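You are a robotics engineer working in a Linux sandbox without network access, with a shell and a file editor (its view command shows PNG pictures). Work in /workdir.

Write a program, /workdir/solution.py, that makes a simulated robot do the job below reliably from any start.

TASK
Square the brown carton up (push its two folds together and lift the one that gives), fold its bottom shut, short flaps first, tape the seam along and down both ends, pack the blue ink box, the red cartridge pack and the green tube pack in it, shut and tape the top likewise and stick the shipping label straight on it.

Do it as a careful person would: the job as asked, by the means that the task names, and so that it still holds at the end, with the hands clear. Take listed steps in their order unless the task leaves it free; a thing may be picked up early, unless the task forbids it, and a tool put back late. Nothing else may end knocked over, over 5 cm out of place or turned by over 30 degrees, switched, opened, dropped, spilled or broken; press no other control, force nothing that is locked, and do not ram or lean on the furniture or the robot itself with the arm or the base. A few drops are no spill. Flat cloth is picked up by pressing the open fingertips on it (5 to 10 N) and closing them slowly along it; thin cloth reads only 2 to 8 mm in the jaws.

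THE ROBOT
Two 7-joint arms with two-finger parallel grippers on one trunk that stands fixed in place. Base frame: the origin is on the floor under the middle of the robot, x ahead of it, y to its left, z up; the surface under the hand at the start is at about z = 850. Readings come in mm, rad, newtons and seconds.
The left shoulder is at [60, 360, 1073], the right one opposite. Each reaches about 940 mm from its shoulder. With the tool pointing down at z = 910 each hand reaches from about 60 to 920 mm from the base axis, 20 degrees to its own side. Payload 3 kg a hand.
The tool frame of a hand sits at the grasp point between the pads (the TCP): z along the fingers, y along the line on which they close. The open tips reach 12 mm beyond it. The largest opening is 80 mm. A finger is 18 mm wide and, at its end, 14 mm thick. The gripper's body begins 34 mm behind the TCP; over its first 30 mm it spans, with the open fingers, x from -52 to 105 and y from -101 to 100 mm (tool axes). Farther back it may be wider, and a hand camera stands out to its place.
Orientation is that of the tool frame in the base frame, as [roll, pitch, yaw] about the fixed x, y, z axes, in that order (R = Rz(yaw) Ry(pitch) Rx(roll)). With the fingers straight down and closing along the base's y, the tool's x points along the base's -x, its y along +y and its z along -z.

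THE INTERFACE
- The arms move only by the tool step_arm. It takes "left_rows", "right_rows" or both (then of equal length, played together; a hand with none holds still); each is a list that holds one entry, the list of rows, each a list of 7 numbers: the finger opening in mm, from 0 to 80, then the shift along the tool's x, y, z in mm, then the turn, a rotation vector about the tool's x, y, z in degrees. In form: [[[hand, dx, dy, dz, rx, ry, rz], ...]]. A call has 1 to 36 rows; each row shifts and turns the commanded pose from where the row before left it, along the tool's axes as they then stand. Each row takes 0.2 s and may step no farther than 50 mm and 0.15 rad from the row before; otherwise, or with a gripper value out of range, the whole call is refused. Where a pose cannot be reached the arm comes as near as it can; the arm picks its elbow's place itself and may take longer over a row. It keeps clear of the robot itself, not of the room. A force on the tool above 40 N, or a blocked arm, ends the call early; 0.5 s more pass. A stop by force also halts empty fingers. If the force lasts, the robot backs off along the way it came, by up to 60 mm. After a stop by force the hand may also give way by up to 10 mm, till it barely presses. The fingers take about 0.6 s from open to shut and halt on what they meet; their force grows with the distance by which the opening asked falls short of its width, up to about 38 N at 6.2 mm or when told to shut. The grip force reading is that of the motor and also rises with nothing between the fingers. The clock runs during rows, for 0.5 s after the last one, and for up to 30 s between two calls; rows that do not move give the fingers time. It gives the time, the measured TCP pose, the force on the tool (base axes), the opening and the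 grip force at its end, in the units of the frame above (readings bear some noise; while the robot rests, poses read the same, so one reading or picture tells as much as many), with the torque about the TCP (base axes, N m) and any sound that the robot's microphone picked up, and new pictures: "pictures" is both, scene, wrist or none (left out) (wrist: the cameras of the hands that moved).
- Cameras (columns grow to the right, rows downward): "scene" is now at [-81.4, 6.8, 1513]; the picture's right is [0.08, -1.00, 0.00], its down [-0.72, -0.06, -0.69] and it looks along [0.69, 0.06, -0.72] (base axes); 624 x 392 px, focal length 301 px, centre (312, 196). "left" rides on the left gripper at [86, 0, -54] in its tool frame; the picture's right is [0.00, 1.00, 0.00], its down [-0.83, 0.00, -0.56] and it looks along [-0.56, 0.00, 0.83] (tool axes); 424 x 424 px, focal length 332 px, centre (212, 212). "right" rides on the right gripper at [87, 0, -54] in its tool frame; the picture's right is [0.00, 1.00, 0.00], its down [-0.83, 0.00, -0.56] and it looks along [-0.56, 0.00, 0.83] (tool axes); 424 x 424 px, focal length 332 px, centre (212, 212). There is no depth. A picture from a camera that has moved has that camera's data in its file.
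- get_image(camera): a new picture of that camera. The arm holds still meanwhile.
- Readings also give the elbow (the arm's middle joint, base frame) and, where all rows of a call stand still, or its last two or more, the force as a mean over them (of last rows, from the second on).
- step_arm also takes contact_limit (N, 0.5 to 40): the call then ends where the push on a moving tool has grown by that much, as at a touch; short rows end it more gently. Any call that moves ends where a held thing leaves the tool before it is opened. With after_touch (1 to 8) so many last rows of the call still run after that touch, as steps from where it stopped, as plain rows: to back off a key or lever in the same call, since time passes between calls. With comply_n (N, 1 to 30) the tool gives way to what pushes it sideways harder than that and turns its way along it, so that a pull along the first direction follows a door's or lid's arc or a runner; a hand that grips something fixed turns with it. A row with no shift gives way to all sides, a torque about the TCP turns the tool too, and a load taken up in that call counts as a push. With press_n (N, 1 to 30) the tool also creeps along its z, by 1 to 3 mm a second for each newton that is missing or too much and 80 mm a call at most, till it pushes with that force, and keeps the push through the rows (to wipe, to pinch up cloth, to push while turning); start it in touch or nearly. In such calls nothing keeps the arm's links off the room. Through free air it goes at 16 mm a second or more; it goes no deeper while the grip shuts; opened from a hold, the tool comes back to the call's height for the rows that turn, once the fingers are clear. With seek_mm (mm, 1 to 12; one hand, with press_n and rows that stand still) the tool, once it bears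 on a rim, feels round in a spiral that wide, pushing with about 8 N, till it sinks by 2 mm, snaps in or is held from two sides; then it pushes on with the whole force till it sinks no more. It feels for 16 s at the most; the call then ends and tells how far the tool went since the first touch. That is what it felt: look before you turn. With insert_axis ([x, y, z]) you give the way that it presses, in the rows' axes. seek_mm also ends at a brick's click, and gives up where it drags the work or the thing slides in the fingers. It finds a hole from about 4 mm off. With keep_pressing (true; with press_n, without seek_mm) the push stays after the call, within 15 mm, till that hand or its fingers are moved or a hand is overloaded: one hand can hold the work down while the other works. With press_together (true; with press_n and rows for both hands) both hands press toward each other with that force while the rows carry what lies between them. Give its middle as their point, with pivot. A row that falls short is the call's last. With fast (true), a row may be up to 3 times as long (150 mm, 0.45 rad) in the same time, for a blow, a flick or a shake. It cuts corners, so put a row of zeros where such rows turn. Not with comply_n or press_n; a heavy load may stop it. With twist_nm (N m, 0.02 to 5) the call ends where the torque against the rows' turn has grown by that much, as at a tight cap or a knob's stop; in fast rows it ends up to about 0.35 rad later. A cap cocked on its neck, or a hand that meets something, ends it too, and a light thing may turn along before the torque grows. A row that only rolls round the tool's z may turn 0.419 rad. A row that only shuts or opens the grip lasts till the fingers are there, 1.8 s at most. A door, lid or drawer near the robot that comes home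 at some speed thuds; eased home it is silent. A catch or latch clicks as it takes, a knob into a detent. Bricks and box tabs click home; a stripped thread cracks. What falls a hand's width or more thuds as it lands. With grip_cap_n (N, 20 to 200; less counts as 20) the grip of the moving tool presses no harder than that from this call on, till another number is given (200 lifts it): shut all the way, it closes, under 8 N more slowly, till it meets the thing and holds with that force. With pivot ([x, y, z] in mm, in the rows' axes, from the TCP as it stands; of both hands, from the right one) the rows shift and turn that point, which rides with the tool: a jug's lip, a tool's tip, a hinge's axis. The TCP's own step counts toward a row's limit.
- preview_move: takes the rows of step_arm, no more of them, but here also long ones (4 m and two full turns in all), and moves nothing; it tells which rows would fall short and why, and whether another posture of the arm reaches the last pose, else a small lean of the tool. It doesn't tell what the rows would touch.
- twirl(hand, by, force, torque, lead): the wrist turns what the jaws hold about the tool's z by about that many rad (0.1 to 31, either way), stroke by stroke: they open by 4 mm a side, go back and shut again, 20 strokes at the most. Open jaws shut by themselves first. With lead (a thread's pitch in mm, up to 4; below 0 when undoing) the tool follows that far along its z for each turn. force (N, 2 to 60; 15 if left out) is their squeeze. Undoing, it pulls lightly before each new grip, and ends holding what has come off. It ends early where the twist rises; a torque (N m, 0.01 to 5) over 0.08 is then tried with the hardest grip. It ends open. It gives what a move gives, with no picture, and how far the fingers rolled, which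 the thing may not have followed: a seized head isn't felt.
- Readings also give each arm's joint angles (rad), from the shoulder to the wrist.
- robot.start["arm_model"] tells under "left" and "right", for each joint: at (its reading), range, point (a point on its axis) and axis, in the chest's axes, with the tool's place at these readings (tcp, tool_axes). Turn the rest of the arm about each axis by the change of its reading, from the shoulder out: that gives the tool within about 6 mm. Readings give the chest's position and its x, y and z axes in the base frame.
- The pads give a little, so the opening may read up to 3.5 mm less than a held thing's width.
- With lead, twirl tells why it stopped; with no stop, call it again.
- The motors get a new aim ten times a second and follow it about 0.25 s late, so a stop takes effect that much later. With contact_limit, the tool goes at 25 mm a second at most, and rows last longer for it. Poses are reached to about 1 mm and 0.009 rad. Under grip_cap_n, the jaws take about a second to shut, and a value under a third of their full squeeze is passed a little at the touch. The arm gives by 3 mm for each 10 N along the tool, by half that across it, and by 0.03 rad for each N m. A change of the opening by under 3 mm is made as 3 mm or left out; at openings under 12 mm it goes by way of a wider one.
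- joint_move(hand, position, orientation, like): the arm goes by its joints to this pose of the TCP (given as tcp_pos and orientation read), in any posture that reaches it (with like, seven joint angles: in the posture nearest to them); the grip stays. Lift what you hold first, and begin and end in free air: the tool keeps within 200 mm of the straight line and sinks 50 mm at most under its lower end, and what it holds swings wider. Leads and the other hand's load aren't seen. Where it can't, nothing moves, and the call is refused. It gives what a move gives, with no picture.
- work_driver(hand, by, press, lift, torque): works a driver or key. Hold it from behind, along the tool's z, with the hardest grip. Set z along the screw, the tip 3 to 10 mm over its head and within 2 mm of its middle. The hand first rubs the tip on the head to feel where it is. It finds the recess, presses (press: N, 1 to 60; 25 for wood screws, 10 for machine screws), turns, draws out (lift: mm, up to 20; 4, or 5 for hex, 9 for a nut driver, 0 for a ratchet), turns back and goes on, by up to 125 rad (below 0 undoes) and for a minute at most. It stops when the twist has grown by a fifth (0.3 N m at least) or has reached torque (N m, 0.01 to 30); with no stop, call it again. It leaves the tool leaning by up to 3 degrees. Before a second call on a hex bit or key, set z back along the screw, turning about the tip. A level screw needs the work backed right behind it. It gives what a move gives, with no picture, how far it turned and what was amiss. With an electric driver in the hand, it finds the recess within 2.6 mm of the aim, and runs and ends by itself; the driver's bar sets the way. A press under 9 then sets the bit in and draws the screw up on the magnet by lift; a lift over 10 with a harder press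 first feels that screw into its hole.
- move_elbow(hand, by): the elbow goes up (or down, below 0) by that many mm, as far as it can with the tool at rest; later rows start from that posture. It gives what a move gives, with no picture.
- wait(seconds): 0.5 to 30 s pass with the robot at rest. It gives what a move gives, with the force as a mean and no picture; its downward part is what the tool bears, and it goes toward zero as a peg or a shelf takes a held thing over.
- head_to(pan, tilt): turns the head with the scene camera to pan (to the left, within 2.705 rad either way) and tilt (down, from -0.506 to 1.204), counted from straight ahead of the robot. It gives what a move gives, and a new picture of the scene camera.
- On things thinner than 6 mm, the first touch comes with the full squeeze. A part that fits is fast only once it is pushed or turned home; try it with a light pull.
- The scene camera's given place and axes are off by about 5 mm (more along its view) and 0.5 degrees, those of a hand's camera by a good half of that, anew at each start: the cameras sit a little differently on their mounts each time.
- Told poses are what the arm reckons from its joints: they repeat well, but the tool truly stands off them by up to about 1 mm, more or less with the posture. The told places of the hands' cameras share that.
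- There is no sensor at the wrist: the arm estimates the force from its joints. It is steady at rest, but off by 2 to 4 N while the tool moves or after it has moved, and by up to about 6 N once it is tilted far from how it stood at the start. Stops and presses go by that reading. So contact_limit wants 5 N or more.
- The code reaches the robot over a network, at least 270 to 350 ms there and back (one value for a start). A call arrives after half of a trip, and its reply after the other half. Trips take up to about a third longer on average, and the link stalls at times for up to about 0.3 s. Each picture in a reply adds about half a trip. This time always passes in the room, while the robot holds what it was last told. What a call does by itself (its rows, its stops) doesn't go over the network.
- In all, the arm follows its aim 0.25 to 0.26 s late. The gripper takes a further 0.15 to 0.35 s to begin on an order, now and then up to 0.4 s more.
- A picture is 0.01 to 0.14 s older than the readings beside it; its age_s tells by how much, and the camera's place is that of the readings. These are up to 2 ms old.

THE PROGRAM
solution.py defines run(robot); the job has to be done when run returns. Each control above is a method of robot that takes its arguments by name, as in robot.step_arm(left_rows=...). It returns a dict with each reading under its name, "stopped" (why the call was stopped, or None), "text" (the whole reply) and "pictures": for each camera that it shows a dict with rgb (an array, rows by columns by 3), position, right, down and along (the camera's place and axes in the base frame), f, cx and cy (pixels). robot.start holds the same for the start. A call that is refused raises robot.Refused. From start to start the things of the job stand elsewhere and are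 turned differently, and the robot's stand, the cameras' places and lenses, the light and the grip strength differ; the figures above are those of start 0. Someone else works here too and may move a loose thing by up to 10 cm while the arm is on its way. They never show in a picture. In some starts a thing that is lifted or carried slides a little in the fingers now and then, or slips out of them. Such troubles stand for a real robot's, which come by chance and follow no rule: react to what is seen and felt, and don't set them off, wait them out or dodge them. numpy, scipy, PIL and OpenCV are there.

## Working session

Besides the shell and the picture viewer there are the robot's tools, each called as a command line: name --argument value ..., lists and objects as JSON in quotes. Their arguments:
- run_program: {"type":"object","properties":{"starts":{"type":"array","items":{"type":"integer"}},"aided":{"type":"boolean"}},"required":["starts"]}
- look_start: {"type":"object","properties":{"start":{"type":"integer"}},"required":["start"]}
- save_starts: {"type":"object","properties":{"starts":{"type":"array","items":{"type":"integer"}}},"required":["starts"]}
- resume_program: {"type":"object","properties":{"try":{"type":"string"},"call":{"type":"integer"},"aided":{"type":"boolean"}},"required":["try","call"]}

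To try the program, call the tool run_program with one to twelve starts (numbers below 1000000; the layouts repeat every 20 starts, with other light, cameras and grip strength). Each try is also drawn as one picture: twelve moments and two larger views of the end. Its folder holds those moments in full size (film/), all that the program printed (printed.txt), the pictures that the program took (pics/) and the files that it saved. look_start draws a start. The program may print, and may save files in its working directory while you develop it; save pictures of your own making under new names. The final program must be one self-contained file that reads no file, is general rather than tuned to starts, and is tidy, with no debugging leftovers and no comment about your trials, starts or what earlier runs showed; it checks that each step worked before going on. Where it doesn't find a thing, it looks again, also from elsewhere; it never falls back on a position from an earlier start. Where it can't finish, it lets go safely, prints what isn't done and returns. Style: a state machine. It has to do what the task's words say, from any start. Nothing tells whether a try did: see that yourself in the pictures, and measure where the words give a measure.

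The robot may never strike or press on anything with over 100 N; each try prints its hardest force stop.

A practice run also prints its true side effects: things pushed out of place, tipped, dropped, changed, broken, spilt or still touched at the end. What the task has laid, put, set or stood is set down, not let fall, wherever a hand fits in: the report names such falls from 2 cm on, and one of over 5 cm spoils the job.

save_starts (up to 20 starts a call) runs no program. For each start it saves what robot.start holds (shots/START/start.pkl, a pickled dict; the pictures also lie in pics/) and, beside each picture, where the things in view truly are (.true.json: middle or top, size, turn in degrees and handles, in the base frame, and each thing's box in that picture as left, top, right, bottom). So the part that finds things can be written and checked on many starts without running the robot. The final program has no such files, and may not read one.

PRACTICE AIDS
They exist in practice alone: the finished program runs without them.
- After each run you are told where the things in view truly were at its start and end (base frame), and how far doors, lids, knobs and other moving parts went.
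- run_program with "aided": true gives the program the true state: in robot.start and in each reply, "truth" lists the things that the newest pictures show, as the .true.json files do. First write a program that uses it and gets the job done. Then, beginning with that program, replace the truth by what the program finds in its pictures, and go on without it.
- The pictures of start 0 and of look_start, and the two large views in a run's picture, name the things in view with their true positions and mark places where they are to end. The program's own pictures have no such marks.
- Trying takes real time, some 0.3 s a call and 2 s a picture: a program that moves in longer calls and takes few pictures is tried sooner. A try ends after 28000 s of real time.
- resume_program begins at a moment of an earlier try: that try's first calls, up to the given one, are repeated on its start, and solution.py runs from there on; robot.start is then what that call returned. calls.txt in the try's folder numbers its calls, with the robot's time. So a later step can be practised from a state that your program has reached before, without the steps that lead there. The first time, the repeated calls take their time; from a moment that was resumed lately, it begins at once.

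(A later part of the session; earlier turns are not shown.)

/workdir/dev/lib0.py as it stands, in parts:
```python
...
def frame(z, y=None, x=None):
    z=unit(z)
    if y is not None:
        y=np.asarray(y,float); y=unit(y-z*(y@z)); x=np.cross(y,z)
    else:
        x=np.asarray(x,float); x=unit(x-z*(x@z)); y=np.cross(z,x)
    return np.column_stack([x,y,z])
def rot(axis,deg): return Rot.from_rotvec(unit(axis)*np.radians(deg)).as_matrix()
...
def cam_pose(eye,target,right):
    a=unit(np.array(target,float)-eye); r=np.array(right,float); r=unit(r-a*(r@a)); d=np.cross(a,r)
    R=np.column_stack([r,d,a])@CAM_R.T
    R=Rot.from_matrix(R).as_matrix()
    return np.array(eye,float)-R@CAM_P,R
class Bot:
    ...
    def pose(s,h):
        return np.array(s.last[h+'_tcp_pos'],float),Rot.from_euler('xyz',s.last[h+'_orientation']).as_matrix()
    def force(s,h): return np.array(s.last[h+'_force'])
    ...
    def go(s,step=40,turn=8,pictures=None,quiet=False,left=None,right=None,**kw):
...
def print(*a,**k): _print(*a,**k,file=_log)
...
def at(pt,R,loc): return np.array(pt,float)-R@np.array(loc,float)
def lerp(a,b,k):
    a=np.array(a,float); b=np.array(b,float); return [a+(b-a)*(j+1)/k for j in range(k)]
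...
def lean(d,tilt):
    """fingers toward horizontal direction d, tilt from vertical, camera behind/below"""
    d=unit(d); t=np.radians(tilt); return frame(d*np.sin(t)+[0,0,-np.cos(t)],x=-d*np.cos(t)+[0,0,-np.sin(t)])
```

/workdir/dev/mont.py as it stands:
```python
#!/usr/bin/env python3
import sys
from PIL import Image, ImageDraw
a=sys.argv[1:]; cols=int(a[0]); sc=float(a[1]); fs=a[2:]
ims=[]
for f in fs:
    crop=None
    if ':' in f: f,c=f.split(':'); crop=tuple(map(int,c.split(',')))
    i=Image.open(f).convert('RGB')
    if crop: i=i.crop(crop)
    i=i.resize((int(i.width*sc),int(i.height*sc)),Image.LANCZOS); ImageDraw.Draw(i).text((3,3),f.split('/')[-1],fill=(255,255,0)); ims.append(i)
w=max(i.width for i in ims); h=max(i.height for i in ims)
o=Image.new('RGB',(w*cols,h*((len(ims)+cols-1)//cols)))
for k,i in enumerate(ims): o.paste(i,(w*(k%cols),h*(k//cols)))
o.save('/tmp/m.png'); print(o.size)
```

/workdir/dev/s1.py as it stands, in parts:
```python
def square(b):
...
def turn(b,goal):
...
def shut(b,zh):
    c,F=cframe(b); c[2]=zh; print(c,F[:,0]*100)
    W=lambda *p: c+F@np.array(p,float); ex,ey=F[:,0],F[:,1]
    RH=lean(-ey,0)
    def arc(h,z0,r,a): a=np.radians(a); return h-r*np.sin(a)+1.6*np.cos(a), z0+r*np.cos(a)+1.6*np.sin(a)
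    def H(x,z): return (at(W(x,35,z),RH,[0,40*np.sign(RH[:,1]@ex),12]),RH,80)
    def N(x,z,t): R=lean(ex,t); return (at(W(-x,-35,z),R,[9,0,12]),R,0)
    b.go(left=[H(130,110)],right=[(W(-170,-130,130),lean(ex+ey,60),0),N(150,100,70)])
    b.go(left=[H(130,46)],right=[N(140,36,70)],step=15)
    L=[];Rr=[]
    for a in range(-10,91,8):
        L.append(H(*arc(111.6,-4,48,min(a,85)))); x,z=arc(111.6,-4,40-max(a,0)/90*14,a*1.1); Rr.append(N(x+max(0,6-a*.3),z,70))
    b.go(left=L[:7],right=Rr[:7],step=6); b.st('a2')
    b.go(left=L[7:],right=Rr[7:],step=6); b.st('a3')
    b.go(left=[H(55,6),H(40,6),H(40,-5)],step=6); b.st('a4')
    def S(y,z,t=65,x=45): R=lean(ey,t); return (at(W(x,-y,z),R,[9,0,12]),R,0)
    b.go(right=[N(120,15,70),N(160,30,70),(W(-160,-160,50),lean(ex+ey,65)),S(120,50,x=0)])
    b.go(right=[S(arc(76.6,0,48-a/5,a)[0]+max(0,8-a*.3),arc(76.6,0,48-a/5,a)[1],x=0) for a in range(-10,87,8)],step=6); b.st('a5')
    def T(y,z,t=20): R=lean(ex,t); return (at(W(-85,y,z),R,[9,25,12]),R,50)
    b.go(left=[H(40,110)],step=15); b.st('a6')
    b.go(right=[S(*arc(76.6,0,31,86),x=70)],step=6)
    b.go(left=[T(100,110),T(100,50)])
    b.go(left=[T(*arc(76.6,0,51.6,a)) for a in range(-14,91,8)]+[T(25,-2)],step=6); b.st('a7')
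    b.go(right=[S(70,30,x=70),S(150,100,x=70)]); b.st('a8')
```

View /workdir/start0/pics/000_scene.png

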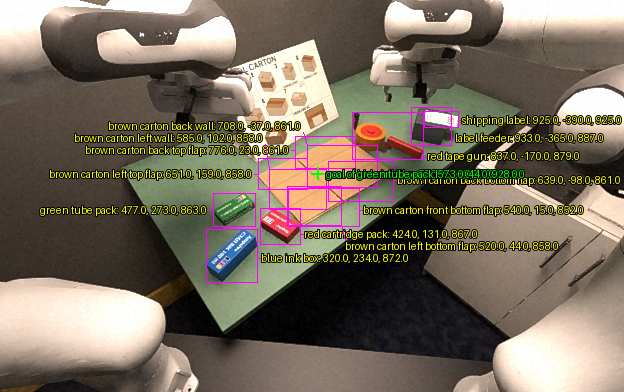

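```bash
cd /workdir && cat dev/lg.sh dev/mm.sh dev/mk.sh; dev/lg.sh; cat runs/013_start3/calls.txt | cut -c1-100; cat shots/3/pics/*scene*.true.json | head -c 5000
```

```text
#!/bin/bash
cd /workdir/runs; cd $(ls -t | head -1); pwd
sed 's/ [a-z]*f=-\?0\b//g; s/ bw=[0-9]*//; s/None//' log.txt | sed 's/  */ /g; s/\[ /[/g'
#!/bin/bash
# mm.sh cols scale crop names...
cd /workdir/runs; cd $(ls -t | head -1); c=$1; s=$2; cr=$3; shift 3
a=""; for n in "$@"; do for f in $(ls -v $n*.png); do if [ "$cr" = "-" ]; then a="$a $f"; else a="$a $f:$cr"; fi; done; done
../../dev/mont.py $c $s $a
#!/bin/bash
cd /workdir; cat "$@" > solution.py; python3 -m py_compile solution.py
/workdir/runs/013_start3
t7 l [523.6 143.9 863.1] F[1.1 16.8 -0.1] g15.9 | r [523.3 -244.4 869.4] F[1.3 -17.5 -1.8] g15.6 
t36 l [553.7 151.5 1179.2] F[-0.8 2.3 -5. ] g15.9 | r [477.9 -189.6 1179.8] F[1.6 -0.6 -3.1] g15.6 
 a0 C[466, 39, 979] yaw-139.0 tilt90 lw=90 rw=90 rtf=1 ftf=1 
t42 l [448.2 58.4 1002.6] F[-0.6 0.7 -2.6] g79.8 | r [585.3 -98.4 1002.6] F[4.5 -1.5 -1.7] g79.5 
t43 l [456.5 49.9 1002. ] F[-3.5 4.7 -1. ] g79.8 | r [578.5 -90.3 1003.1] F[5.6 -7.2 -1.9] g79.8 
t46 l [522.6 53. 1002.8] F[-0.8 5.6 -3.4] g79.8 | r [521. -133.6 1003. ] F[1. -7.7 -1. ] g79.8 
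t48 l [520.8 64.3 1002.6] F[0.1 -1.1 -2.9] g79.8 | r [520.2 -144.3 1002.6] F[2.4 -0.3 -3.1] g79.5 
t50 l [520.4 104.1 1156.6] F[-0.3 -0.3 -3.1] g79.8 | r [520.1 -185.3 1157.2] F[1.6 -0.9 -1.8] g79.5 
 a1 C[522, 36, 979] yaw-180.0 tilt90 lw=88 rw=88 rtf=1 
[520. -41. 1032.] [100. 0. 0.]
t54 l [609.9 -7.3 1152.5] F[-0.2 0.3 -0.4] g79.8 | r [363.2 -75.4 1143. ] F[0.9 3.4 -4.7] g0.0 
t56 l [610.5 -6.5 1089.4] F[0.3 -0.3 0.8] g79.8 | r [373.2 -76.1 1080.1] F[0.3 5.5 -3. ] g0.0 
t60 l [564.5 -7.5 1080.4] F[4.6 0.1 5.2] g80.1 | r [422.2 -74.6 1069.6] F[-0.6 3.9 4.2] g0.0 
 a2 C[507, 35, 979] yaw-178.0 tilt90 rbf=38 lbf=30 fbf=-2 rw=96 bbf=-1 lw=96 rtf=1 btf=1 
t63 l [545. -6.4 1049.5] F[0.8 2.6 10.7] g79.8 | r [428.4 -77.3 1046.2] F[1.4 0.9 16.9] g0.0 
 a3 C[512, 35, 979] yaw-177.0 tilt90 rbf=81 fbf=-4 lbf=79 rw=93 bbf=-3 lw=93 rtf=1 ftf=-1 
t66 l [520.5 -7.1 1039.2] F[-0.2 1.1 3.8] g79.8 
 a4 C[510, 37, 979] yaw-177.0 tilt90 rbf=93 fbf=-1 rw=92 lbf=92 bbf=-2 lw=92 rtf=1 btf=1 
t72 r [520.5 -168.5 1094.7] F[1.6 -1.1 -2. ] g0.0 
t77 r [521. -92.3 1052.4] F[3.7 0. 8.3] g0.0 
 a5 C[510, 37, 979] yaw-177.0 tilt90 bbf=80 fbf=-1 lbf=92 rbf=92 lw=92 rw=92 btf=1 
t80 l [520.2 -6.6 1152.9] F[-0.6 1.1 -1.7] g79.8 
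 a6 C[510, 37, 979] yaw-177.0 tilt90 bbf=80 lbf=89 fbf=-1 rbf=89 lw=92 rw=92 btf=1 rtf=1 
t84 r [590. -93.5 1051.6] F[0.2 -2.7 7.4] g0.0 
t87 l [439.5 33.2 1095. ] F[0.4 0.3 -0.5] g49.8 
t94 l [439.4 -42.1 1042.8] F[0.2 -0.4 -0.1] g49.8 
 a7 C[571, 38, 979] yaw-174.0 tilt90 lw=92 
t96 r [589.9 -197.8 1145.8] F[4.3 -0.5 -1.6] g0.0 
 a8 C[569, 33, 979] yaw-173.0 tilt90 rtf=1 btf=2 lw=92 
1 3.9 s step_arm
2 6.8 s step_arm
3 8.6 s step_arm
4 10.5 s step_arm
5 12.9 s step_arm
6 17.8 s step_arm
7 21.0 s step_arm
8 24.2 s step_arm
9 27.1 s step_arm
10 29.1 s step_arm
11 32.0 s step_arm
12 34.4 s step_arm
13 36.2 s step_arm
14 36.6 s get_image
15 41.5 s step_arm
16 43.4 s step_arm
17 46.4 s step_arm
18 48.1 s step_arm
19 49.9 s step_arm
20 50.2 s get_image
21 54.2 s step_arm
22 56.0 s step_arm
23 59.7 s step_arm
24 60.0 s get_image
25 63.4 s step_arm
26 63.7 s get_image
27 66.2 s step_arm
28 66.6 s get_image
29 71.6 s step_arm
30 76.7 s step_arm
31 77.0 s get_image
32 79.8 s step_arm
33 80.1 s get_image
34 83.7 s step_arm
35 87.3 s step_arm
36 94.0 s step_arm
37 94.3 s get_image
38 96.3 s step_arm
39 96.6 s get_image
{"time_s": 0.0, "things": [{"name": "brown carton", "centre": [550.0, 25.0, 852.0], "size": [220.0, 106.0, 4.0], "yaw": -90.0, "tilt": 0, "foot_top_z": [850.0, 853.0]}, {"name": "blue ink box", "centre": [702.0, 375.0, 872.0], "size": [128.0, 44.0, 44.0], "yaw": -84.0, "tilt": 0, "foot_top_z": [850.0, 894.0], "box": [149, 175, 195, 198]}, {"name": "brown carton inside", "top": [503.0, 25.0, 928.0], "size": [208.0, 138.0], "yaw": -90.0}, {"name": "red cartridge pack", "centre": [567.0, 374.0, 867.0], "size": [95.0, 55.0, 34.0], "yaw": -171.0, "tilt": 0, "foot_top_z": [850.0, 884.0], "box": [149, 201, 175, 234]}, {"name": "green tube pack", "centre": [716.0, 210.0, 863.0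], "size": [105.0, 52.0, 26.0], "yaw": -143.0, "tilt": 0, "foot_top_z": [850.0, 876.0], "box": [210, 169, 240, 196]}, {"name": "shipping label", "centre": [575.0, -490.0, 925.0], "size": [76.0, 114.0, 0.0], "yaw": -90.0, "tilt": 0, "foot_top_z": [924.0, 926.0], "box": [427, 169, 467, 194]}, {"name": "brown carton back top flap", "centre": [641.0, -125.0, 861.0], "handles": [[671.0, -125.0, 861.0]], "moves": "turns", "axis": [0.0, 1.0, 0.0], "pivot": [603.0, -125.0, 861.0], "now": 0.0, "shut_open": [90.0, 0.0], "box": [292, 181, 360, 200]}, {"name": "brown carton back wall", "centre": [550.0, -125.0, 861.0], "moves": "turns", "axis": [-1.0, 0.0, 0.0], "pivot": [550.0, -235.0, 859.0], "now": 178.0, "shut_open": [90.0, 0.0], "box": [293, 195, 369, 226]}, {"name": "red tape gun", "centre": [569.0, -351.0, 879.0], "size": [307.0, 125.0, 58.0], "yaw": 10.0, "tilt": 0, "foot_top_z": [850.0, 908.0], "handles": [[480.0, -384.0, 879.0]], "box": [374, 159, 436, 235]}, {"name": "brown carton back bottom flap", "centre": [459.0, -125.0, 861.0], "handles": [[429.0, -160.0, 861.0]], "moves": "turns", "axis": [0.0, -1.0, 0.0], "pivot": [497.0, -125.0, 861.0], "now": 0.0, "shut_open": [90.0, 0.0], "box": [296, 220, 374, 247]}, {"name": "brown carton front top flap", "centre": [641.0, 25.0, 852.0], "handles": [[671.0, 25.0, 852.0]], "moves": "turns", "axis": [0.0, -1.0, 0.0], "pivot": [603.0, 25.0, 852.0], "now": 0.0, "shut_open": [90.0, 0.0]}, {"name": "brown carton left top flap", "centre": [637.0, 60.0, 858.0], "handles": [[667.0, 60.0, 858.0]], "moves": "turns", "axis": [0.0, 1.0, -0.03], "pivot": [599.0, 60.0, 858.0], "now": 0.0, "shut_open": [90.0, 0.0], "box": [246, 186, 292, 206]}, {"name": "carton leaflet", "centre": [919.0, -20.0, 983.0], "size": [420.0, 193.0, 265.0], "yaw": -90.0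, "tilt": 0, "foot_top_z": [850.0, 1115.0], "box": [224, 75, 346, 166]}, {"name": "brown carton left wall", "centre": [550.0, 60.0, 858.0], "moves": "turns", "axis": [-1.0, 0.0, 0.0], "pivot": [550.0, -15.0, 859.0], "now": 2.0, "shut_open": [90.0, 0.0], "box": [243, 201, 294, 231]}, {"name": "brown carton front bottom flap", "centre": [459.0, 25.0, 852.0], "handles": [[429.0, 61.0, 852.0]], "moves": "turns", "axis": [0.0, 1.0, 0.0], "pivot": [497.0, 25.0, 852.0], "now": 0.0, "shut_open": [90.0, 0.0], "box": [242, 228, 321, 254]}, {"name": "label feeder", "centre": [601.0, -490.0, 887.0], "size": [120.0, 118.0, 75.0], "yaw": -90.0, "tilt": 0, "foot_top_z": [850.0, 925.0], "box": [413, 164, 468, 205]}]}
```

```bash
cd /workdir && dev/mm.sh 3 1 - a && ls runs/013_start3
```

```text
(1872, 1176)
a0.pkl
a0.png
a1.pkl
a1.png
a2.pkl
a2.png
a3.pkl
a3.png
a4.pkl
a4.png
a5.pkl
a5.png
a6.pkl
a6.png
a7.pkl
a7.png
a8.pkl
a8.png
calls.txt
film
film.png
log.txt
pics
printed.txt
solution.py
```

View /tmp/m.png

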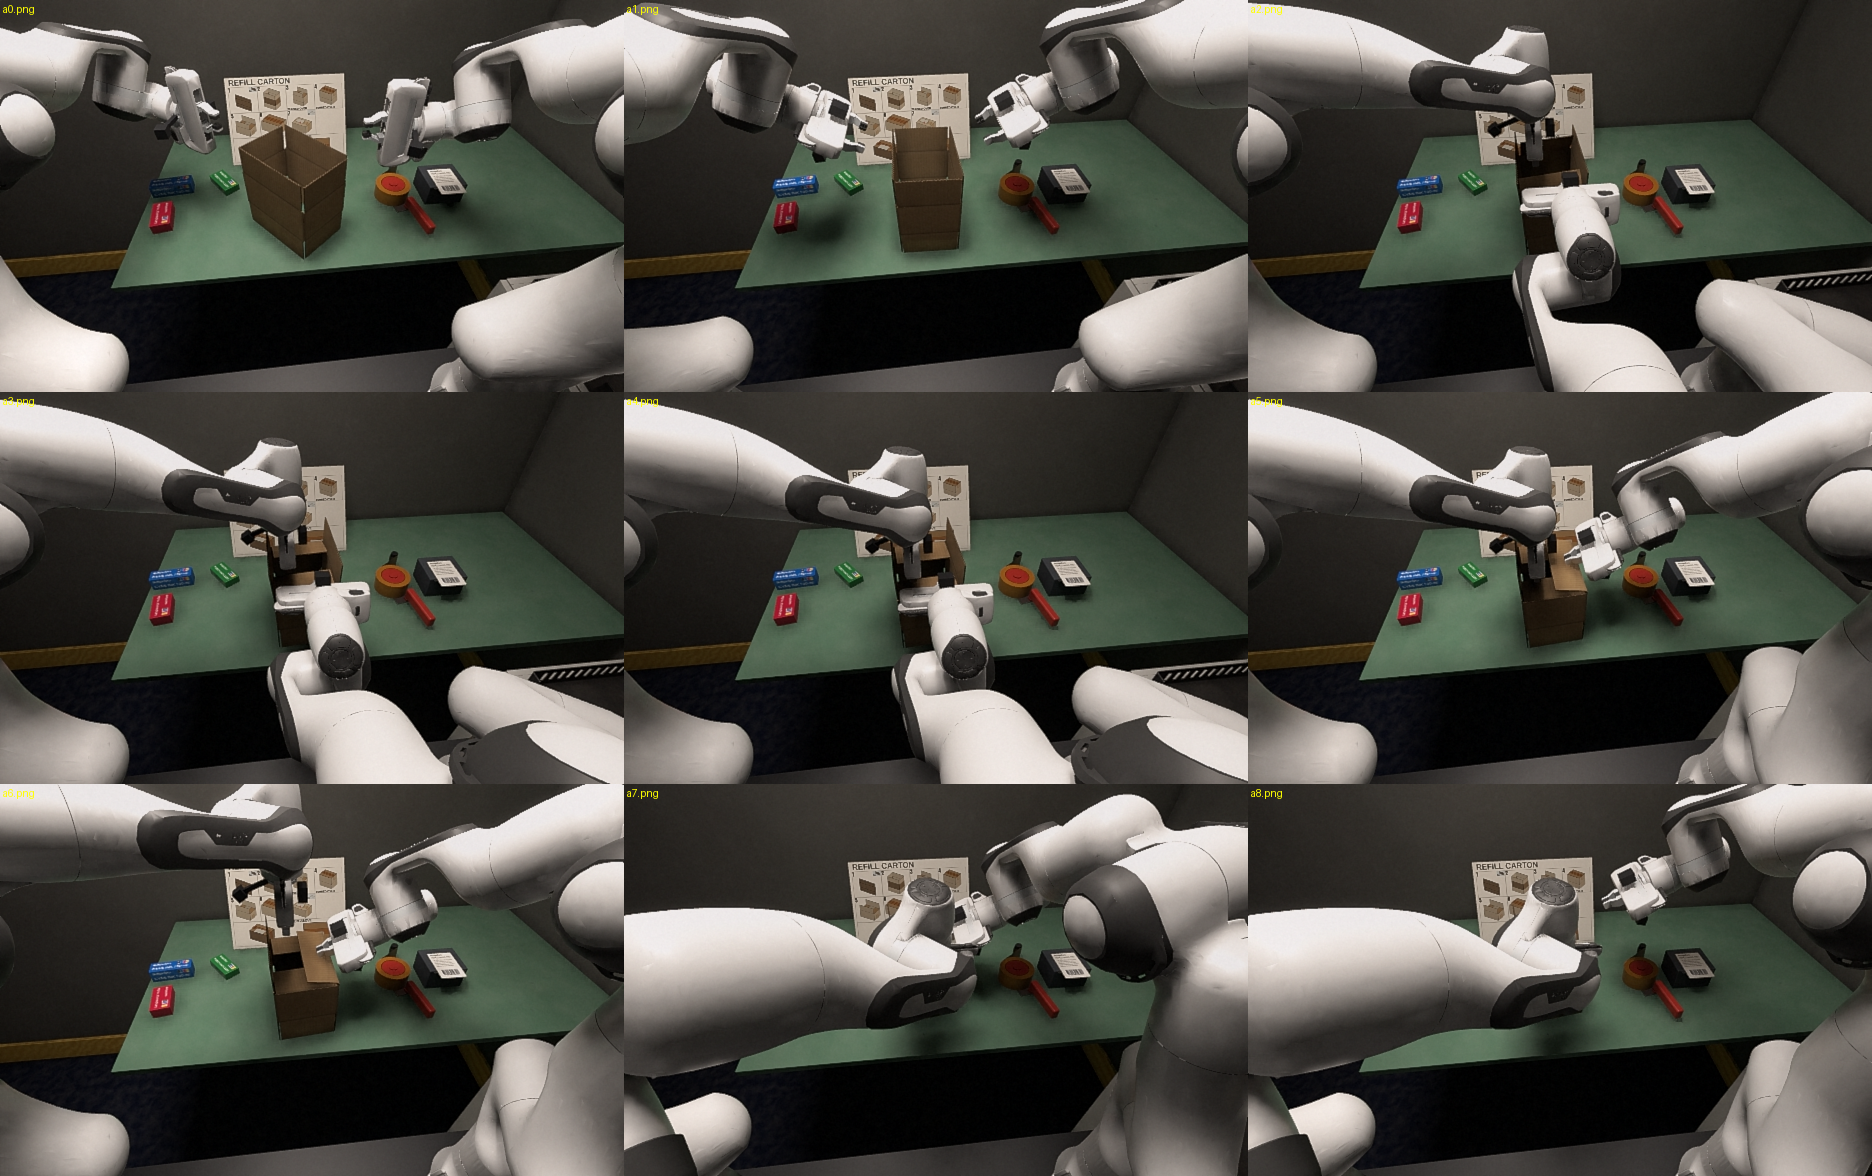

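```bash
cd /workdir && python3 - <<'E'
s=open('dev/s1.py').read()
s=s.replace("S(120,50,x=0)","S(120,50,x=50)").replace("[1],x=0) for a","[1],x=50) for a").replace("    b.go(right=[S(*arc(76.6,0,31,86),x=70)],step=6)\n","").replace("S(70,30,x=70),S(150,100,x=70)","S(70,30,x=50),S(150,100,x=50)")
s=s.replace("b.st('a8')","b.st('a8'); b.st('a9','left')")
open('dev/s1.py','w').write(s)
E
cat > dev/s2.py <<'E'
class Gun:
    def __init__(s,b):
        s.b=b; a=np.radians(10); u=np.array([np.cos(a),np.sin(a),0]); v=np.array([-u[1],u[0],0]); O=np.array([480,-384,879.]); G=np.column_stack([u,v,[0,0,1]])
        s.R=frame([0,0,-1],y=v); s.p=O+40*u+[0,0,6]
        s.roller=s.R.T@(O+235*u-33*v-s.p); s.RG=G.T@s.R
    def pick(s):
        b=s.b
        b.go(right=[(s.p+[0,0,250],s.R,60),(s.p+[0,0,30],)]); b.go(right=[(s.p,)],step=5)
        b.go(right=[(None,None,0)]); b.go(right=[(s.p+[0,0,40],)],step=10); b.go(right=[(s.p+[0,0,330],)])
    def gp(s,p,n,F=np.eye(3)):
        Rt=F@rot([0,1,0],n)@np.column_stack([[0,0,-1],[1,0,0],[0,-1,0]])@s.RG
        return at(p,Rt,s.roller),Rt
E
cat > dev/e10.py <<'E'
def run(robot):
    b=Bot(robot); square(b); turn(b,(520,-40,0)); shut(b,1032)
    b.go(right=[cam_pose(np.array([620,-260,1180.]),[540,-40,1020],[-1,-.3,0])]); b.st('b0','right')
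    print({k:t['centre'] for k,t in b.truth.items() if 'wall' in k})
    g=Gun(b); g.pick()
    b.go(right=[g.gp([680,-200,1100],0)]); b.st('b1','right');b.st('b2','left');b.st('b3')
E
dev/mk.sh dev/lib0.py dev/s1.py dev/s2.py dev/e10.py
```

```text
(no output)
```

run_program --starts '[3]' --aided true

```text
start 3: the program ran to its end; ended at 119 s after 50 calls; force stops 0; side effects: ord carton back bottom is still touched; ord carton front bottom is still touched; ord gun is still touched; picture: runs/014_start3/film.png
truly, at the start (base frame, mm): brown carton middle [550.0, 25.0, 852.0], turned -90.0 degrees; blue ink box middle [702.0, 375.0, 872.0], turned -84.0 degrees; brown carton inside top [503.0, 25.0, 928.0], turned -90.0 degrees; red cartridge pack middle [567.0, 374.0, 867.0], turned -171.0 degrees; green tube pack middle [716.0, 210.0, 863.0], turned -143.0 degrees; shipping label middle [575.0, -490.0, 925.0], turned -90.0 degrees; brown carton back top flap middle [641.0, -125.0, 861.0], turned to 0.0 degrees (shut 90.0, open 0.0); brown carton back wall middle [550.0, -125.0, 861.0], turned to 178.0 degrees (shut 90.0, open 0.0); red tape gun middle [569.0, -351.0, 879.0], turned 10.0 degrees; brown carton back bottom flap middle [459.0, -125.0, 861.0], turned to 0.0 degrees (shut 90.0, open 0.0); brown carton front top flap middle [641.0, 25.0, 852.0], turned to 0.0 degrees (shut 90.0, open 0.0); brown carton left top flap middle [637.0, 60.0, 858.0], turned to 0.0 degrees (shut 90.0, open 0.0); carton leaflet middle [919.0, -20.0, 983.0], turned -90.0 degrees; brown carton left wall middle [550.0, 60.0, 858.0], turned to 2.0 degrees (shut 90.0, open 0.0); brown carton front bottom flap middle [459.0, 25.0, 852.0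], turned to 0.0 degrees (shut 90.0, open 0.0); label feeder middle [601.0, -490.0, 887.0], turned -90.0 degrees
truly, at the end (base frame, mm): brown carton middle [508.0, 33.0, 979.0], turned -173.0 degrees; brown carton inside top [517.0, -43.0, 1026.0], turned -173.0 degrees; red cartridge pack middle [567.0, 374.0, 867.0], turned -171.0 degrees; shipping label middle [575.0, -490.0, 925.0], turned -90.0 degrees; brown carton right bottom flap middle [444.0, -52.0, 1028.0], turned to 89.7 degrees (shut 90.0, open 0.0); brown carton right wall middle [406.0, -56.0, 979.0], turned to 90.1 degrees (shut 90.0, open 0.0); red tape gun middle [732.0, -195.0, 1242.0], turned 87.0 degrees; brown carton front bottom flap middle [512.0, -5.0, 1032.0], turned to 90.0 degrees (shut 90.0, open 0.0); brown carton back bottom flap middle [522.0, -82.0, 1032.0], turned to 90.0 degrees (shut 90.0, open 0.0); brown carton back wall middle [526.0, -120.0, 979.0], turned to 89.9 degrees (shut 90.0, open 0.0); brown carton left bottom flap middle [590.0, -35.0, 1028.0], turned to 89.7 degrees (shut 90.0, open 0.0); brown carton right top flap middle [407.0, -56.0, 891.0], turned to 1.2 degrees (shut 90.0, open 0.0); brown carton left wall middle [628.0, -31.0, 979.0], turned to 90.1 degrees (shut 90.0, open 0.0); brown carton left top flap middle [628.0, -31.0, 892.0], turned to 0.0 degrees (shut 90.0, open 0.0)
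truly, parts that move: brown carton back top flap turns from 90 (shut) to 0 (open) degrees: 0 at the start, -0.3 to 1.1 on the way, 0.3 at the end; brown carton back wall turns from 90 (shut) to 0 (open) degrees: 178 at the start, 47 to 178 on the way, 89.9 at the end; brown carton back bottom flap turns from 90 (shut) to 0 (open) degrees: 0 at the start, -1.5 to 90 on the way, 90 at the end; brown carton front top flap turns from 90 (shut) to 0 (open) degrees: 0 at the start, -0.6 to 1.3 on the way, 0.6 at the end; brown carton left top flap turns from 90 (shut) to 0 (open) degrees: 0 at the start, 0 to 0 on the way, 0 at the end; brown carton left wall turns from 90 (shut) to 0 (open) degrees: 2 at the start, 2 to 133 on the way, 90.1 at the end; brown carton front bottom flap turns from 90 (shut) to 0 (open) degrees: 0 at the start, -1.9 to 90 on the way, 90 at the end; brown carton left bottom flap turns from 90 (shut) to 0 (open) degrees: 0 at the start, 0 to 92.5 on the way, 89.7 at the end
```

```bash
cd /workdir && dev/lg.sh | tail -28; dev/mm.sh 3 1 - a6 a9 b
```

```text
 a2 C[512, 36, 979] yaw-179.0 tilt90 rbf=38 lbf=32 rw=94 lw=94 rtf=1 
t64 l [544.6 -6.6 1047.3] F[0. 2. 6.] g79.8 | r [428.6 -76.3 1044.9] F[2.8 2. 12.2] g0.0 
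 a3 C[514, 37, 979] yaw-178.0 tilt90 rbf=84 fbf=-2 lbf=83 rw=92 bbf=-2 lw=92 rtf=1 ftf=-1 
t66 l [520.2 -7.2 1039.4] F[-1.1 1.4 4.2] g79.8 
 a4 C[511, 39, 979] yaw-177.0 tilt90 rbf=93 fbf=-2 rw=92 lbf=92 bbf=-2 lw=92 rtf=1 
t73 r [570.2 -169. 1095.9] F[1.4 -1. -0.9] g0.0 
t78 r [571.3 -93.9 1053.8] F[2.2 1. 8.1] g0.0 
 a5 C[511, 38, 979] yaw-177.0 tilt90 bbf=75 fbf=-1 lbf=92 rbf=93 lw=92 rw=92 btf=1 
t81 l [520.6 -6.7 1152.7] F[-0.6 -0.4 -0.1] g79.8 
 a6 C[511, 39, 979] yaw-177.0 tilt90 bbf=75 lbf=89 fbf=-1 lw=92 rbf=88 btf=1 rw=92 
t85 l [439.9 33.7 1094.8] F[1. -0.5 0.1] g49.8 
t92 l [441.1 -43.3 1048.3] F[1.3 0.7 13.6] g48.9 
 a7 C[508, 33, 979] yaw-174.0 tilt90 rw=90 lw=90 rtf=1 ftf=1 
t94 r [570.2 -199.4 1145.6] F[0.6 -0.7 -2.5] g0.0 
 a8 C[508, 33, 979] yaw-174.0 tilt90 rw=90 rtf=1 ftf=1 lw=90 
 a9 C[508, 33, 979] yaw-174.0 tilt90 rbf=90 rw=90 fbf=90 bbf=90 rtf=1 ftf=1 lw=90 
t98 r [587.8 -165.3 1160.7] F[2.4 -1.1 -1.6] g0.0 
 b0 C[508, 33, 979] yaw-173.0 tilt90 rbf=90 rw=90 fbf=90 bbf=90 lbf=90 rtf=1 ftf=1 lw=90 
{'brown carton back wall': [526.0, -120.0, 979.0], 'brown carton left wall': [628.0, -31.0, 979.0], 'brown carton right wall': [406.0, -56.0, 979.0]}
t103 r [519.7 -377.3 914.5] F[0.9 1. -1.8] g59.4 
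t105 r [521. -377.7 889.1] F[-5.3 -0.1 12.1] g59.4 
t108 r [521.2 -377.4 889.6] F[-4.1 0. 13.8] g21.9 
t110 r [519.6 -376.9 924.4] F[2.2 -0.6 -6.5] g21.9 
t113 r [519.7 -376.3 1213.8] F[0.9 -1.4 -5.8] g21.9 
t117 r [714.3 -206.5 1293.6] F[3.6 -1.6 -6. ] g21.9 
 b1 C[508, 33, 979] yaw-173.0 tilt90 rbf=90 rw=90 fbf=90 bbf=90 lbf=90 rtf=1 ftf=1 lw=90 
 b2 C[508, 33, 979] yaw-173.0 tilt90 rbf=90 rw=90 fbf=90 bbf=90 lbf=90 rtf=1 ftf=1 lw=90 
 b3 C[508, 33, 979] yaw-173.0 tilt90 rbf=90 rw=90 fbf=90 bbf=90 lbf=90 rtf=1 lw=90 
(1872, 848)
```

View /tmp/m.png

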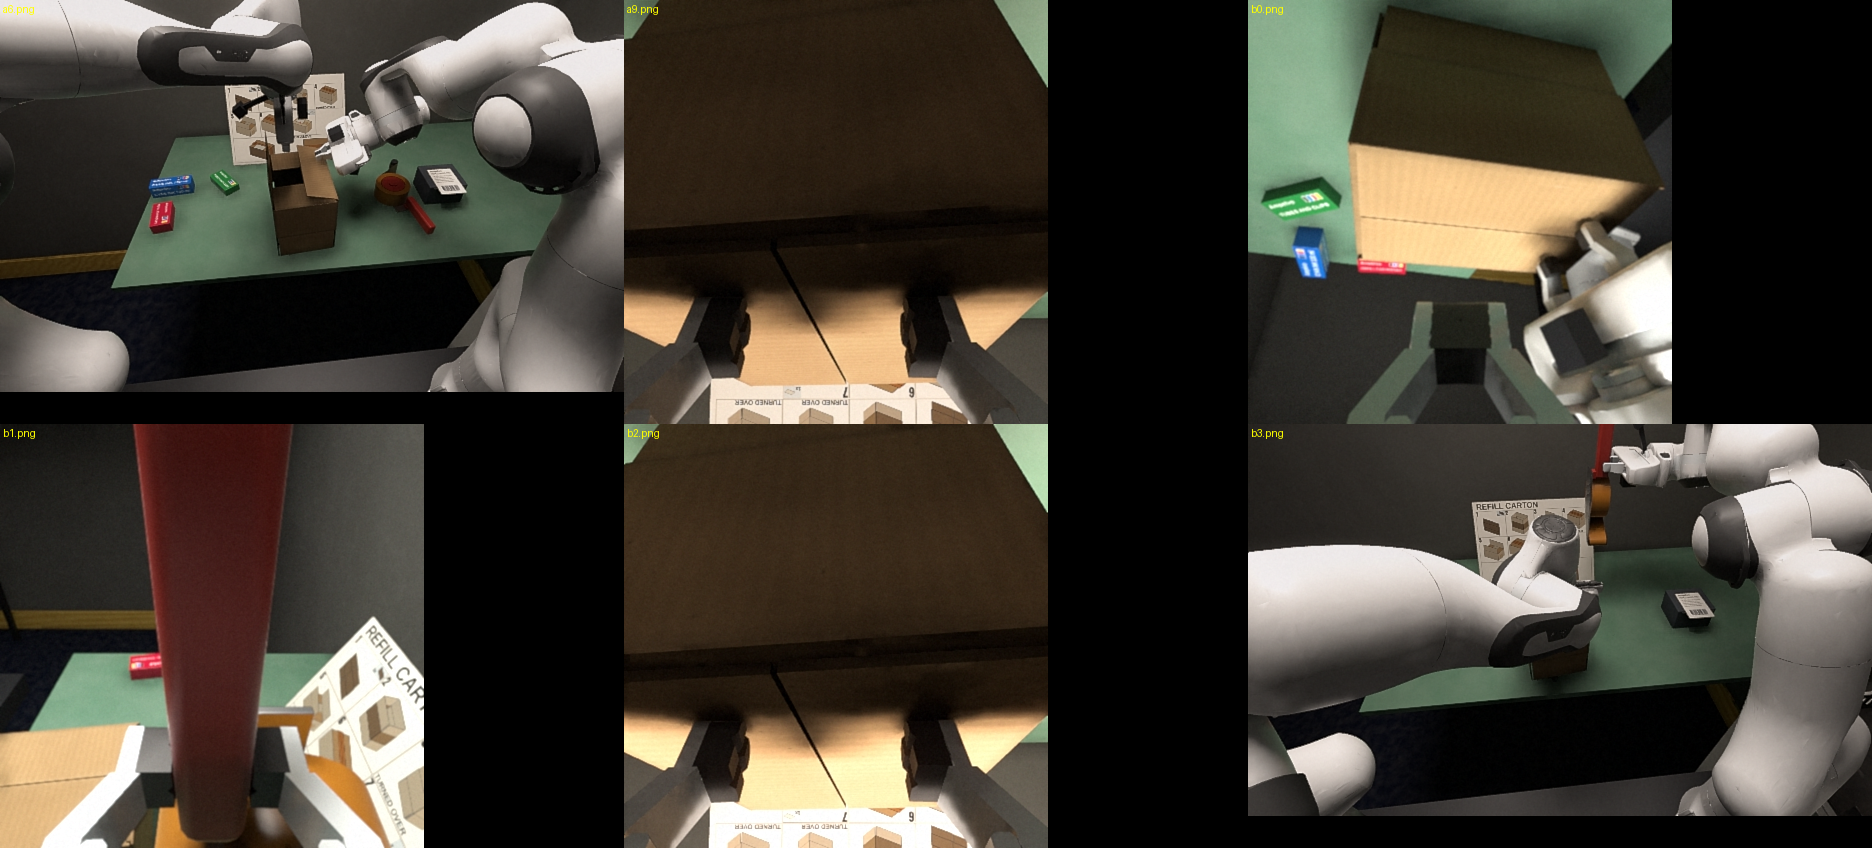

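```bash
cd /workdir
cat > dev/e11.py <<'E'
def run(robot):
    b=Bot(robot); g=Gun(b); g.roller[2]+=4
    b.cmd['left']=(b.cmd['left'][0]+[0,0,-5],b.cmd['left'][1])
    c=np.array([517,-43.5,1033.6]); F=rot([0,0,1],6.5); W=lambda *p: c+F@np.array(p,float)
    prev=[160,60,20]
    def mv(x,z,n,name=None,step=5):
        nonlocal prev
        k=max(1,int(abs(n-prev[2])/4))
        b.go(right=[g.gp(W(w[0],0,w[1]),w[2],F) for w in lerp(prev,[x,z,n],k)],step=step); prev=[x,z,n]
        p,R=b.pose('right'); print('     roller',F.T@(p+R@g.roller-c),n,b.last['right_wrist_torque'],'L',b.force('left'))
        if name: b.st(name,'left')
    mv(160,60,20,'c0',30); mv(150,-55,20,None,20); mv(128,-55,20); mv(122,-55,20); mv(116,-55,20,'c1'); mv(116,-25,20); mv(116,0,20,'c2'); mv(110,9,10,'c3'); mv(80,10,0,'c4'); mv(30,10,0,'c5'); b.st('c6','right');b.st('c7')
E
dev/mk.sh dev/lib0.py dev/s1.py dev/s2.py dev/e11.py
```

```text
(no output)
```

resume_program --try "014_start3" --call 50 --aided true

```text
start 3: the program ran to its end; ended at 145 s after 18 calls; force stops 0; side effects: ord carton back bottom is still touched; ord carton front bottom is still touched; ord gun is still touched; picture: runs/015_start3/film.png
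truly, at the start (base frame, mm): brown carton middle [550.0, 25.0, 852.0], turned -90.0 degrees; blue ink box middle [702.0, 375.0, 872.0], turned -84.0 degrees; brown carton inside top [503.0, 25.0, 928.0], turned -90.0 degrees; red cartridge pack middle [567.0, 374.0, 867.0], turned -171.0 degrees; green tube pack middle [716.0, 210.0, 863.0], turned -143.0 degrees; shipping label middle [575.0, -490.0, 925.0], turned -90.0 degrees; brown carton back top flap middle [641.0, -125.0, 861.0], turned to 0.0 degrees (shut 90.0, open 0.0); brown carton back wall middle [550.0, -125.0, 861.0], turned to 178.0 degrees (shut 90.0, open 0.0); red tape gun middle [569.0, -351.0, 879.0], turned 10.0 degrees; brown carton back bottom flap middle [459.0, -125.0, 861.0], turned to 0.0 degrees (shut 90.0, open 0.0); brown carton front top flap middle [641.0, 25.0, 852.0], turned to 0.0 degrees (shut 90.0, open 0.0); brown carton left top flap middle [637.0, 60.0, 858.0], turned to 0.0 degrees (shut 90.0, open 0.0); carton leaflet middle [919.0, -20.0, 983.0], turned -90.0 degrees; brown carton left wall middle [550.0, 60.0, 858.0], turned to 2.0 degrees (shut 90.0, open 0.0); brown carton front bottom flap middle [459.0, 25.0, 852.0], turned to 0.0 degrees (shut 90.0, open 0.0); label feeder middle [601.0, -490.0, 887.0], turned -90.0 degrees
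truly, at the end (base frame, mm): brown carton middle [508.0, 33.0, 979.0], turned -174.0 degrees; blue ink box middle [702.0, 375.0, 872.0], turned -84.0 degrees; brown carton inside top [517.0, -43.0, 1026.0], turned -174.0 degrees; green tube pack middle [716.0, 210.0, 863.0], turned -143.0 degrees; shipping label middle [575.0, -490.0, 925.0], turned -90.0 degrees; brown carton right bottom flap middle [444.0, -52.0, 1028.0], turned to 90.0 degrees (shut 90.0, open 0.0); brown carton right wall middle [406.0, -56.0, 979.0], turned to 90.0 degrees (shut 90.0, open 0.0); red tape gun middle [598.0, -35.0, 1187.0], turned 114.0 degrees; brown carton front bottom flap middle [512.0, -5.0, 1032.0], turned to 90.2 degrees (shut 90.0, open 0.0); brown carton back bottom flap middle [521.0, -82.0, 1032.0], turned to 90.3 degrees (shut 90.0, open 0.0); brown carton right top flap middle [406.0, -56.0, 891.0], turned to 1.1 degrees (shut 90.0, open 0.0)
truly, parts that move: brown carton back top flap turns from 90 (shut) to 0 (open) degrees: 0 at the start, -0.3 to 1.1 on the way, 0.3 at the end; brown carton back wall turns from 90 (shut) to 0 (open) degrees: 178 at the start, 47 to 178 on the way, 90 at the end; brown carton back bottom flap turns from 90 (shut) to 0 (open) degrees: 0 at the start, -1.5 to 90.3 on the way, 90.3 at the end; brown carton front top flap turns from 90 (shut) to 0 (open) degrees: 0 at the start, -0.6 to 1.3 on the way, 0.6 at the end; brown carton left top flap turns from 90 (shut) to 0 (open) degrees: 0 at the start, 0 to 0 on the way, 0 at the end; brown carton left wall turns from 90 (shut) to 0 (open) degrees: 2 at the start, 2 to 133 on the way, 90 at the end; brown carton front bottom flap turns from 90 (shut) to 0 (open) degrees: 0 at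 the start, -1.9 to 90.2 on the way, 90.2 at the end; brown carton left bottom flap turns from 90 (shut) to 0 (open) degrees: 0 at the start, 0 to 92.5 on the way, 89.7 at the end
```

```bash
cd /workdir && dev/lg.sh | tail -38; dev/mm.sh 4 1 - c
```

```text
/workdir/runs/015_start3
t121 r [774.5 -25. 1265.6] F[3.5 -0.7 -7.3] g21.9 
 roller [161.1 -1.2 59.5] 20 [0.41, 0.2, -0.04] L [1.4 -0.1 11.8]
 c0 C[508, 33, 979] yaw-173.0 tilt90 rbf=90 rw=90 fbf=90 bbf=90 rtf=1 ftf=1 lw=90 
t123 r [764.3 -26.6 1150.3] F[3.6 -0.8 -5.9] g21.9 
 roller [149.6 -1.4 -55.1] 20 [0.3, 0.28, -0.04] L [1.2 0. 12.3]
t125 r [742.7 -28. 1149.8] F[2.3 -0.5 -4.9] g21.9 
 roller [128. -0.8 -55.6] 20 [0.16, 0.3, -0.13] L [0.9 -0.2 12.3]
t127 r [737.5 -28.9 1150.2] F[4.9 0.7 -7.2] g21.9 
 roller [124.3 -1.2 -56.1] 20 [0.47, 0.04, -0.09] L [1.1 -0.2 12.2]
t128 r [733.2 -30.1 1150.3] F[9.7 0.7 -6.2] g21.9 
 roller [123.2 -1.8 -57.8] 20 [0.53, -0.64, 0.07] L [-0.7 0.1 12.4]
 c1 C[508, 33, 979] yaw-173.0 tilt90 rbf=90 rw=90 fbf=90 bbf=90 rtf=1 ftf=1 lw=90 
 TEXT heard: rip
t130 r [732.5 -30.2 1179.4] F[7.8 -0.2 -6. ] g21.9 
 roller [122.1 -1.7 -28.5] 20 [0.41, -0.6, -0.13] L [-1.8 -0.3 12.6]
 TEXT heard: rip
t132 r [733. -30.3 1204.9] F[6.6 2.2 -6.5] g21.9 
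 roller [122.1 -2. -2.7] 20 [0.46, -0.4, -0.19] L [-1.2 -0.4 12.4]
 c2 C[508, 33, 979] yaw-173.0 tilt90 rbf=90 rw=90 fbf=90 bbf=90 rtf=1 lw=90 
 TEXT heard: rip
t136 r [694.7 -33.6 1228.9] F[4.5 0.6 -4.4] g21.9 
 roller [111.7 -1.1 8.8] 10 [0.43, 0.07, -0.2] L [0.9 -0.6 12. ]
 c3 C[508, 33, 979] yaw-174.0 tilt90 rbf=90 rw=90 fbf=90 bbf=90 rtf=1 lw=90 
 TEXT heard: rip
t140 r [630.5 -40.1 1238.6] F[3.2 1.4 -1.1] g21.9 
 roller [77.7 -0.3 10.4] 0 [0.36, 0.57, -0.05] L [0.9 -0.5 11.8]
 c4 C[508, 33, 979] yaw-174.0 tilt90 rbf=90 rw=90 fbf=90 bbf=90 rtf=1 ftf=1 lw=90 
 TEXT heard: rip, rip
t144 r [581.1 -46.3 1238.7] F[3.3 0.5 1.4] g21.9 
 roller [29.6 -1.1 10.2] 0 [0.29, 0.51, -0.1] L [1. -0.4 11.5]
 c5 C[508, 33, 979] yaw-174.0 tilt90 rbf=90 rw=90 fbf=90 bbf=90 rtf=1 ftf=1 lw=90 
 c6 C[508, 33, 979] yaw-174.0 tilt90 rbf=90 rw=90 fbf=90 bbf=90 rtf=1 
 c7 C[508, 33, 979] yaw-174.0 tilt90 rbf=90 rw=90 fbf=90 bbf=90 rtf=1 
(2496, 848)
```

View /tmp/m.png

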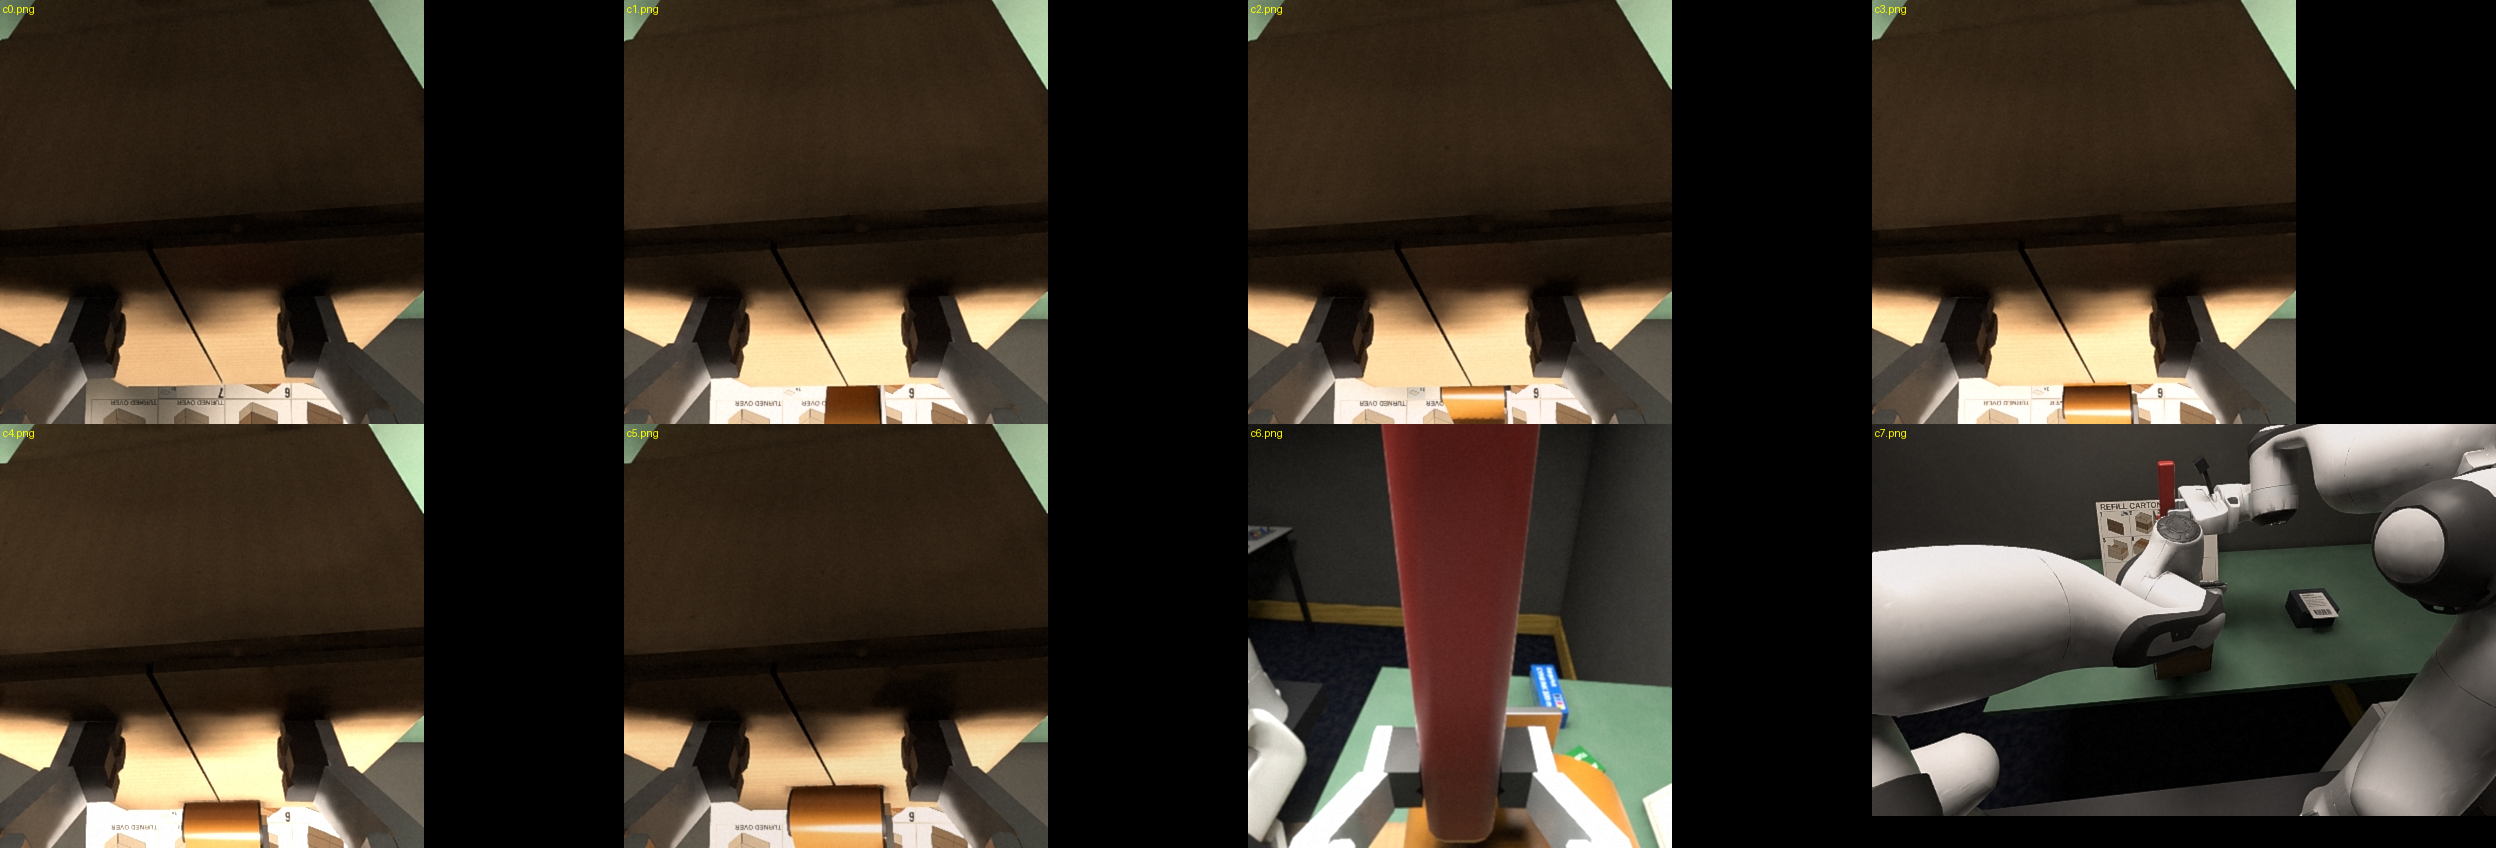

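```bash
cd /workdir && tail -3 runs/015_start3/calls.txt
cat >> dev/s2.py <<'E'
    def setup(s,c,yaw,prev):
        s.c=np.array(c,float); s.F=rot([0,0,1],yaw); s.prev=prev; s.W=lambda *p: s.c+s.F@np.array(p,float)
    def mv(s,x,z,n,name=None,step=5,cam='left'):
        b=s.b; k=max(1,int(abs(n-s.prev[2])/4))
        b.go(right=[s.gp(s.W(w[0],0,w[1]),w[2],s.F) for w in lerp(s.prev,[x,z,n],k)],step=step,quiet=True); s.prev=[x,z,n]
        p,R=b.pose('right'); print('roller',(x,z,n),s.F.T@(p+R@s.roller-s.c),'F',b.force('right'),'L',b.force('left'))
        if name: b.st(name,cam)
E
cat > dev/e11.py <<'E'
def run(robot):
    b=Bot(robot); g=Gun(b); g.roller[2]+=4
    g.setup([517,-43.5,1033.6],6.5,[30,10,0]); W=g.W; mv=g.mv; ex,ey=g.F[:,0],g.F[:,1]
    mv(10,10,10)
    p=b.cmd['left'][0]
    b.go(left=[(p+[-10,0,40],),(p+[-30,150,60],)],step=15)
    b.go(left=[cam_pose(W(60,190,110),W(30,0,0),ex)]); b.st('d0','left'); b.st('d1')
    R=lean(-ey,60)
    b.go(left=[(at(W(-10,58,25),R,[9,0,12]),R,80)]); b.go(left=[(at(W(-10,58,-4),R,[9,0,12]),R,80)],step=3)
    mv(-40,10,-20,'d2'); mv(-105,10,-50,'d3');mv(-117,6,-62,'d4'); mv(-119,-5,-70,'d5'); mv(-120,-55,-70,'d6',cam='scene')
    for n in(-60,-50,-45,-40,-35,-30,-25,-20): mv(-120,-55,n)
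    b.st('d7'); mv(-140,-55,-20); mv(-160,-55,-20,'d8',cam='scene')
E
dev/mk.sh dev/lib0.py dev/s1.py dev/s2.py dev/e11.py
```

```text
66 143.9 s get_image
67 144.5 s get_image
68 145.1 s get_image
```

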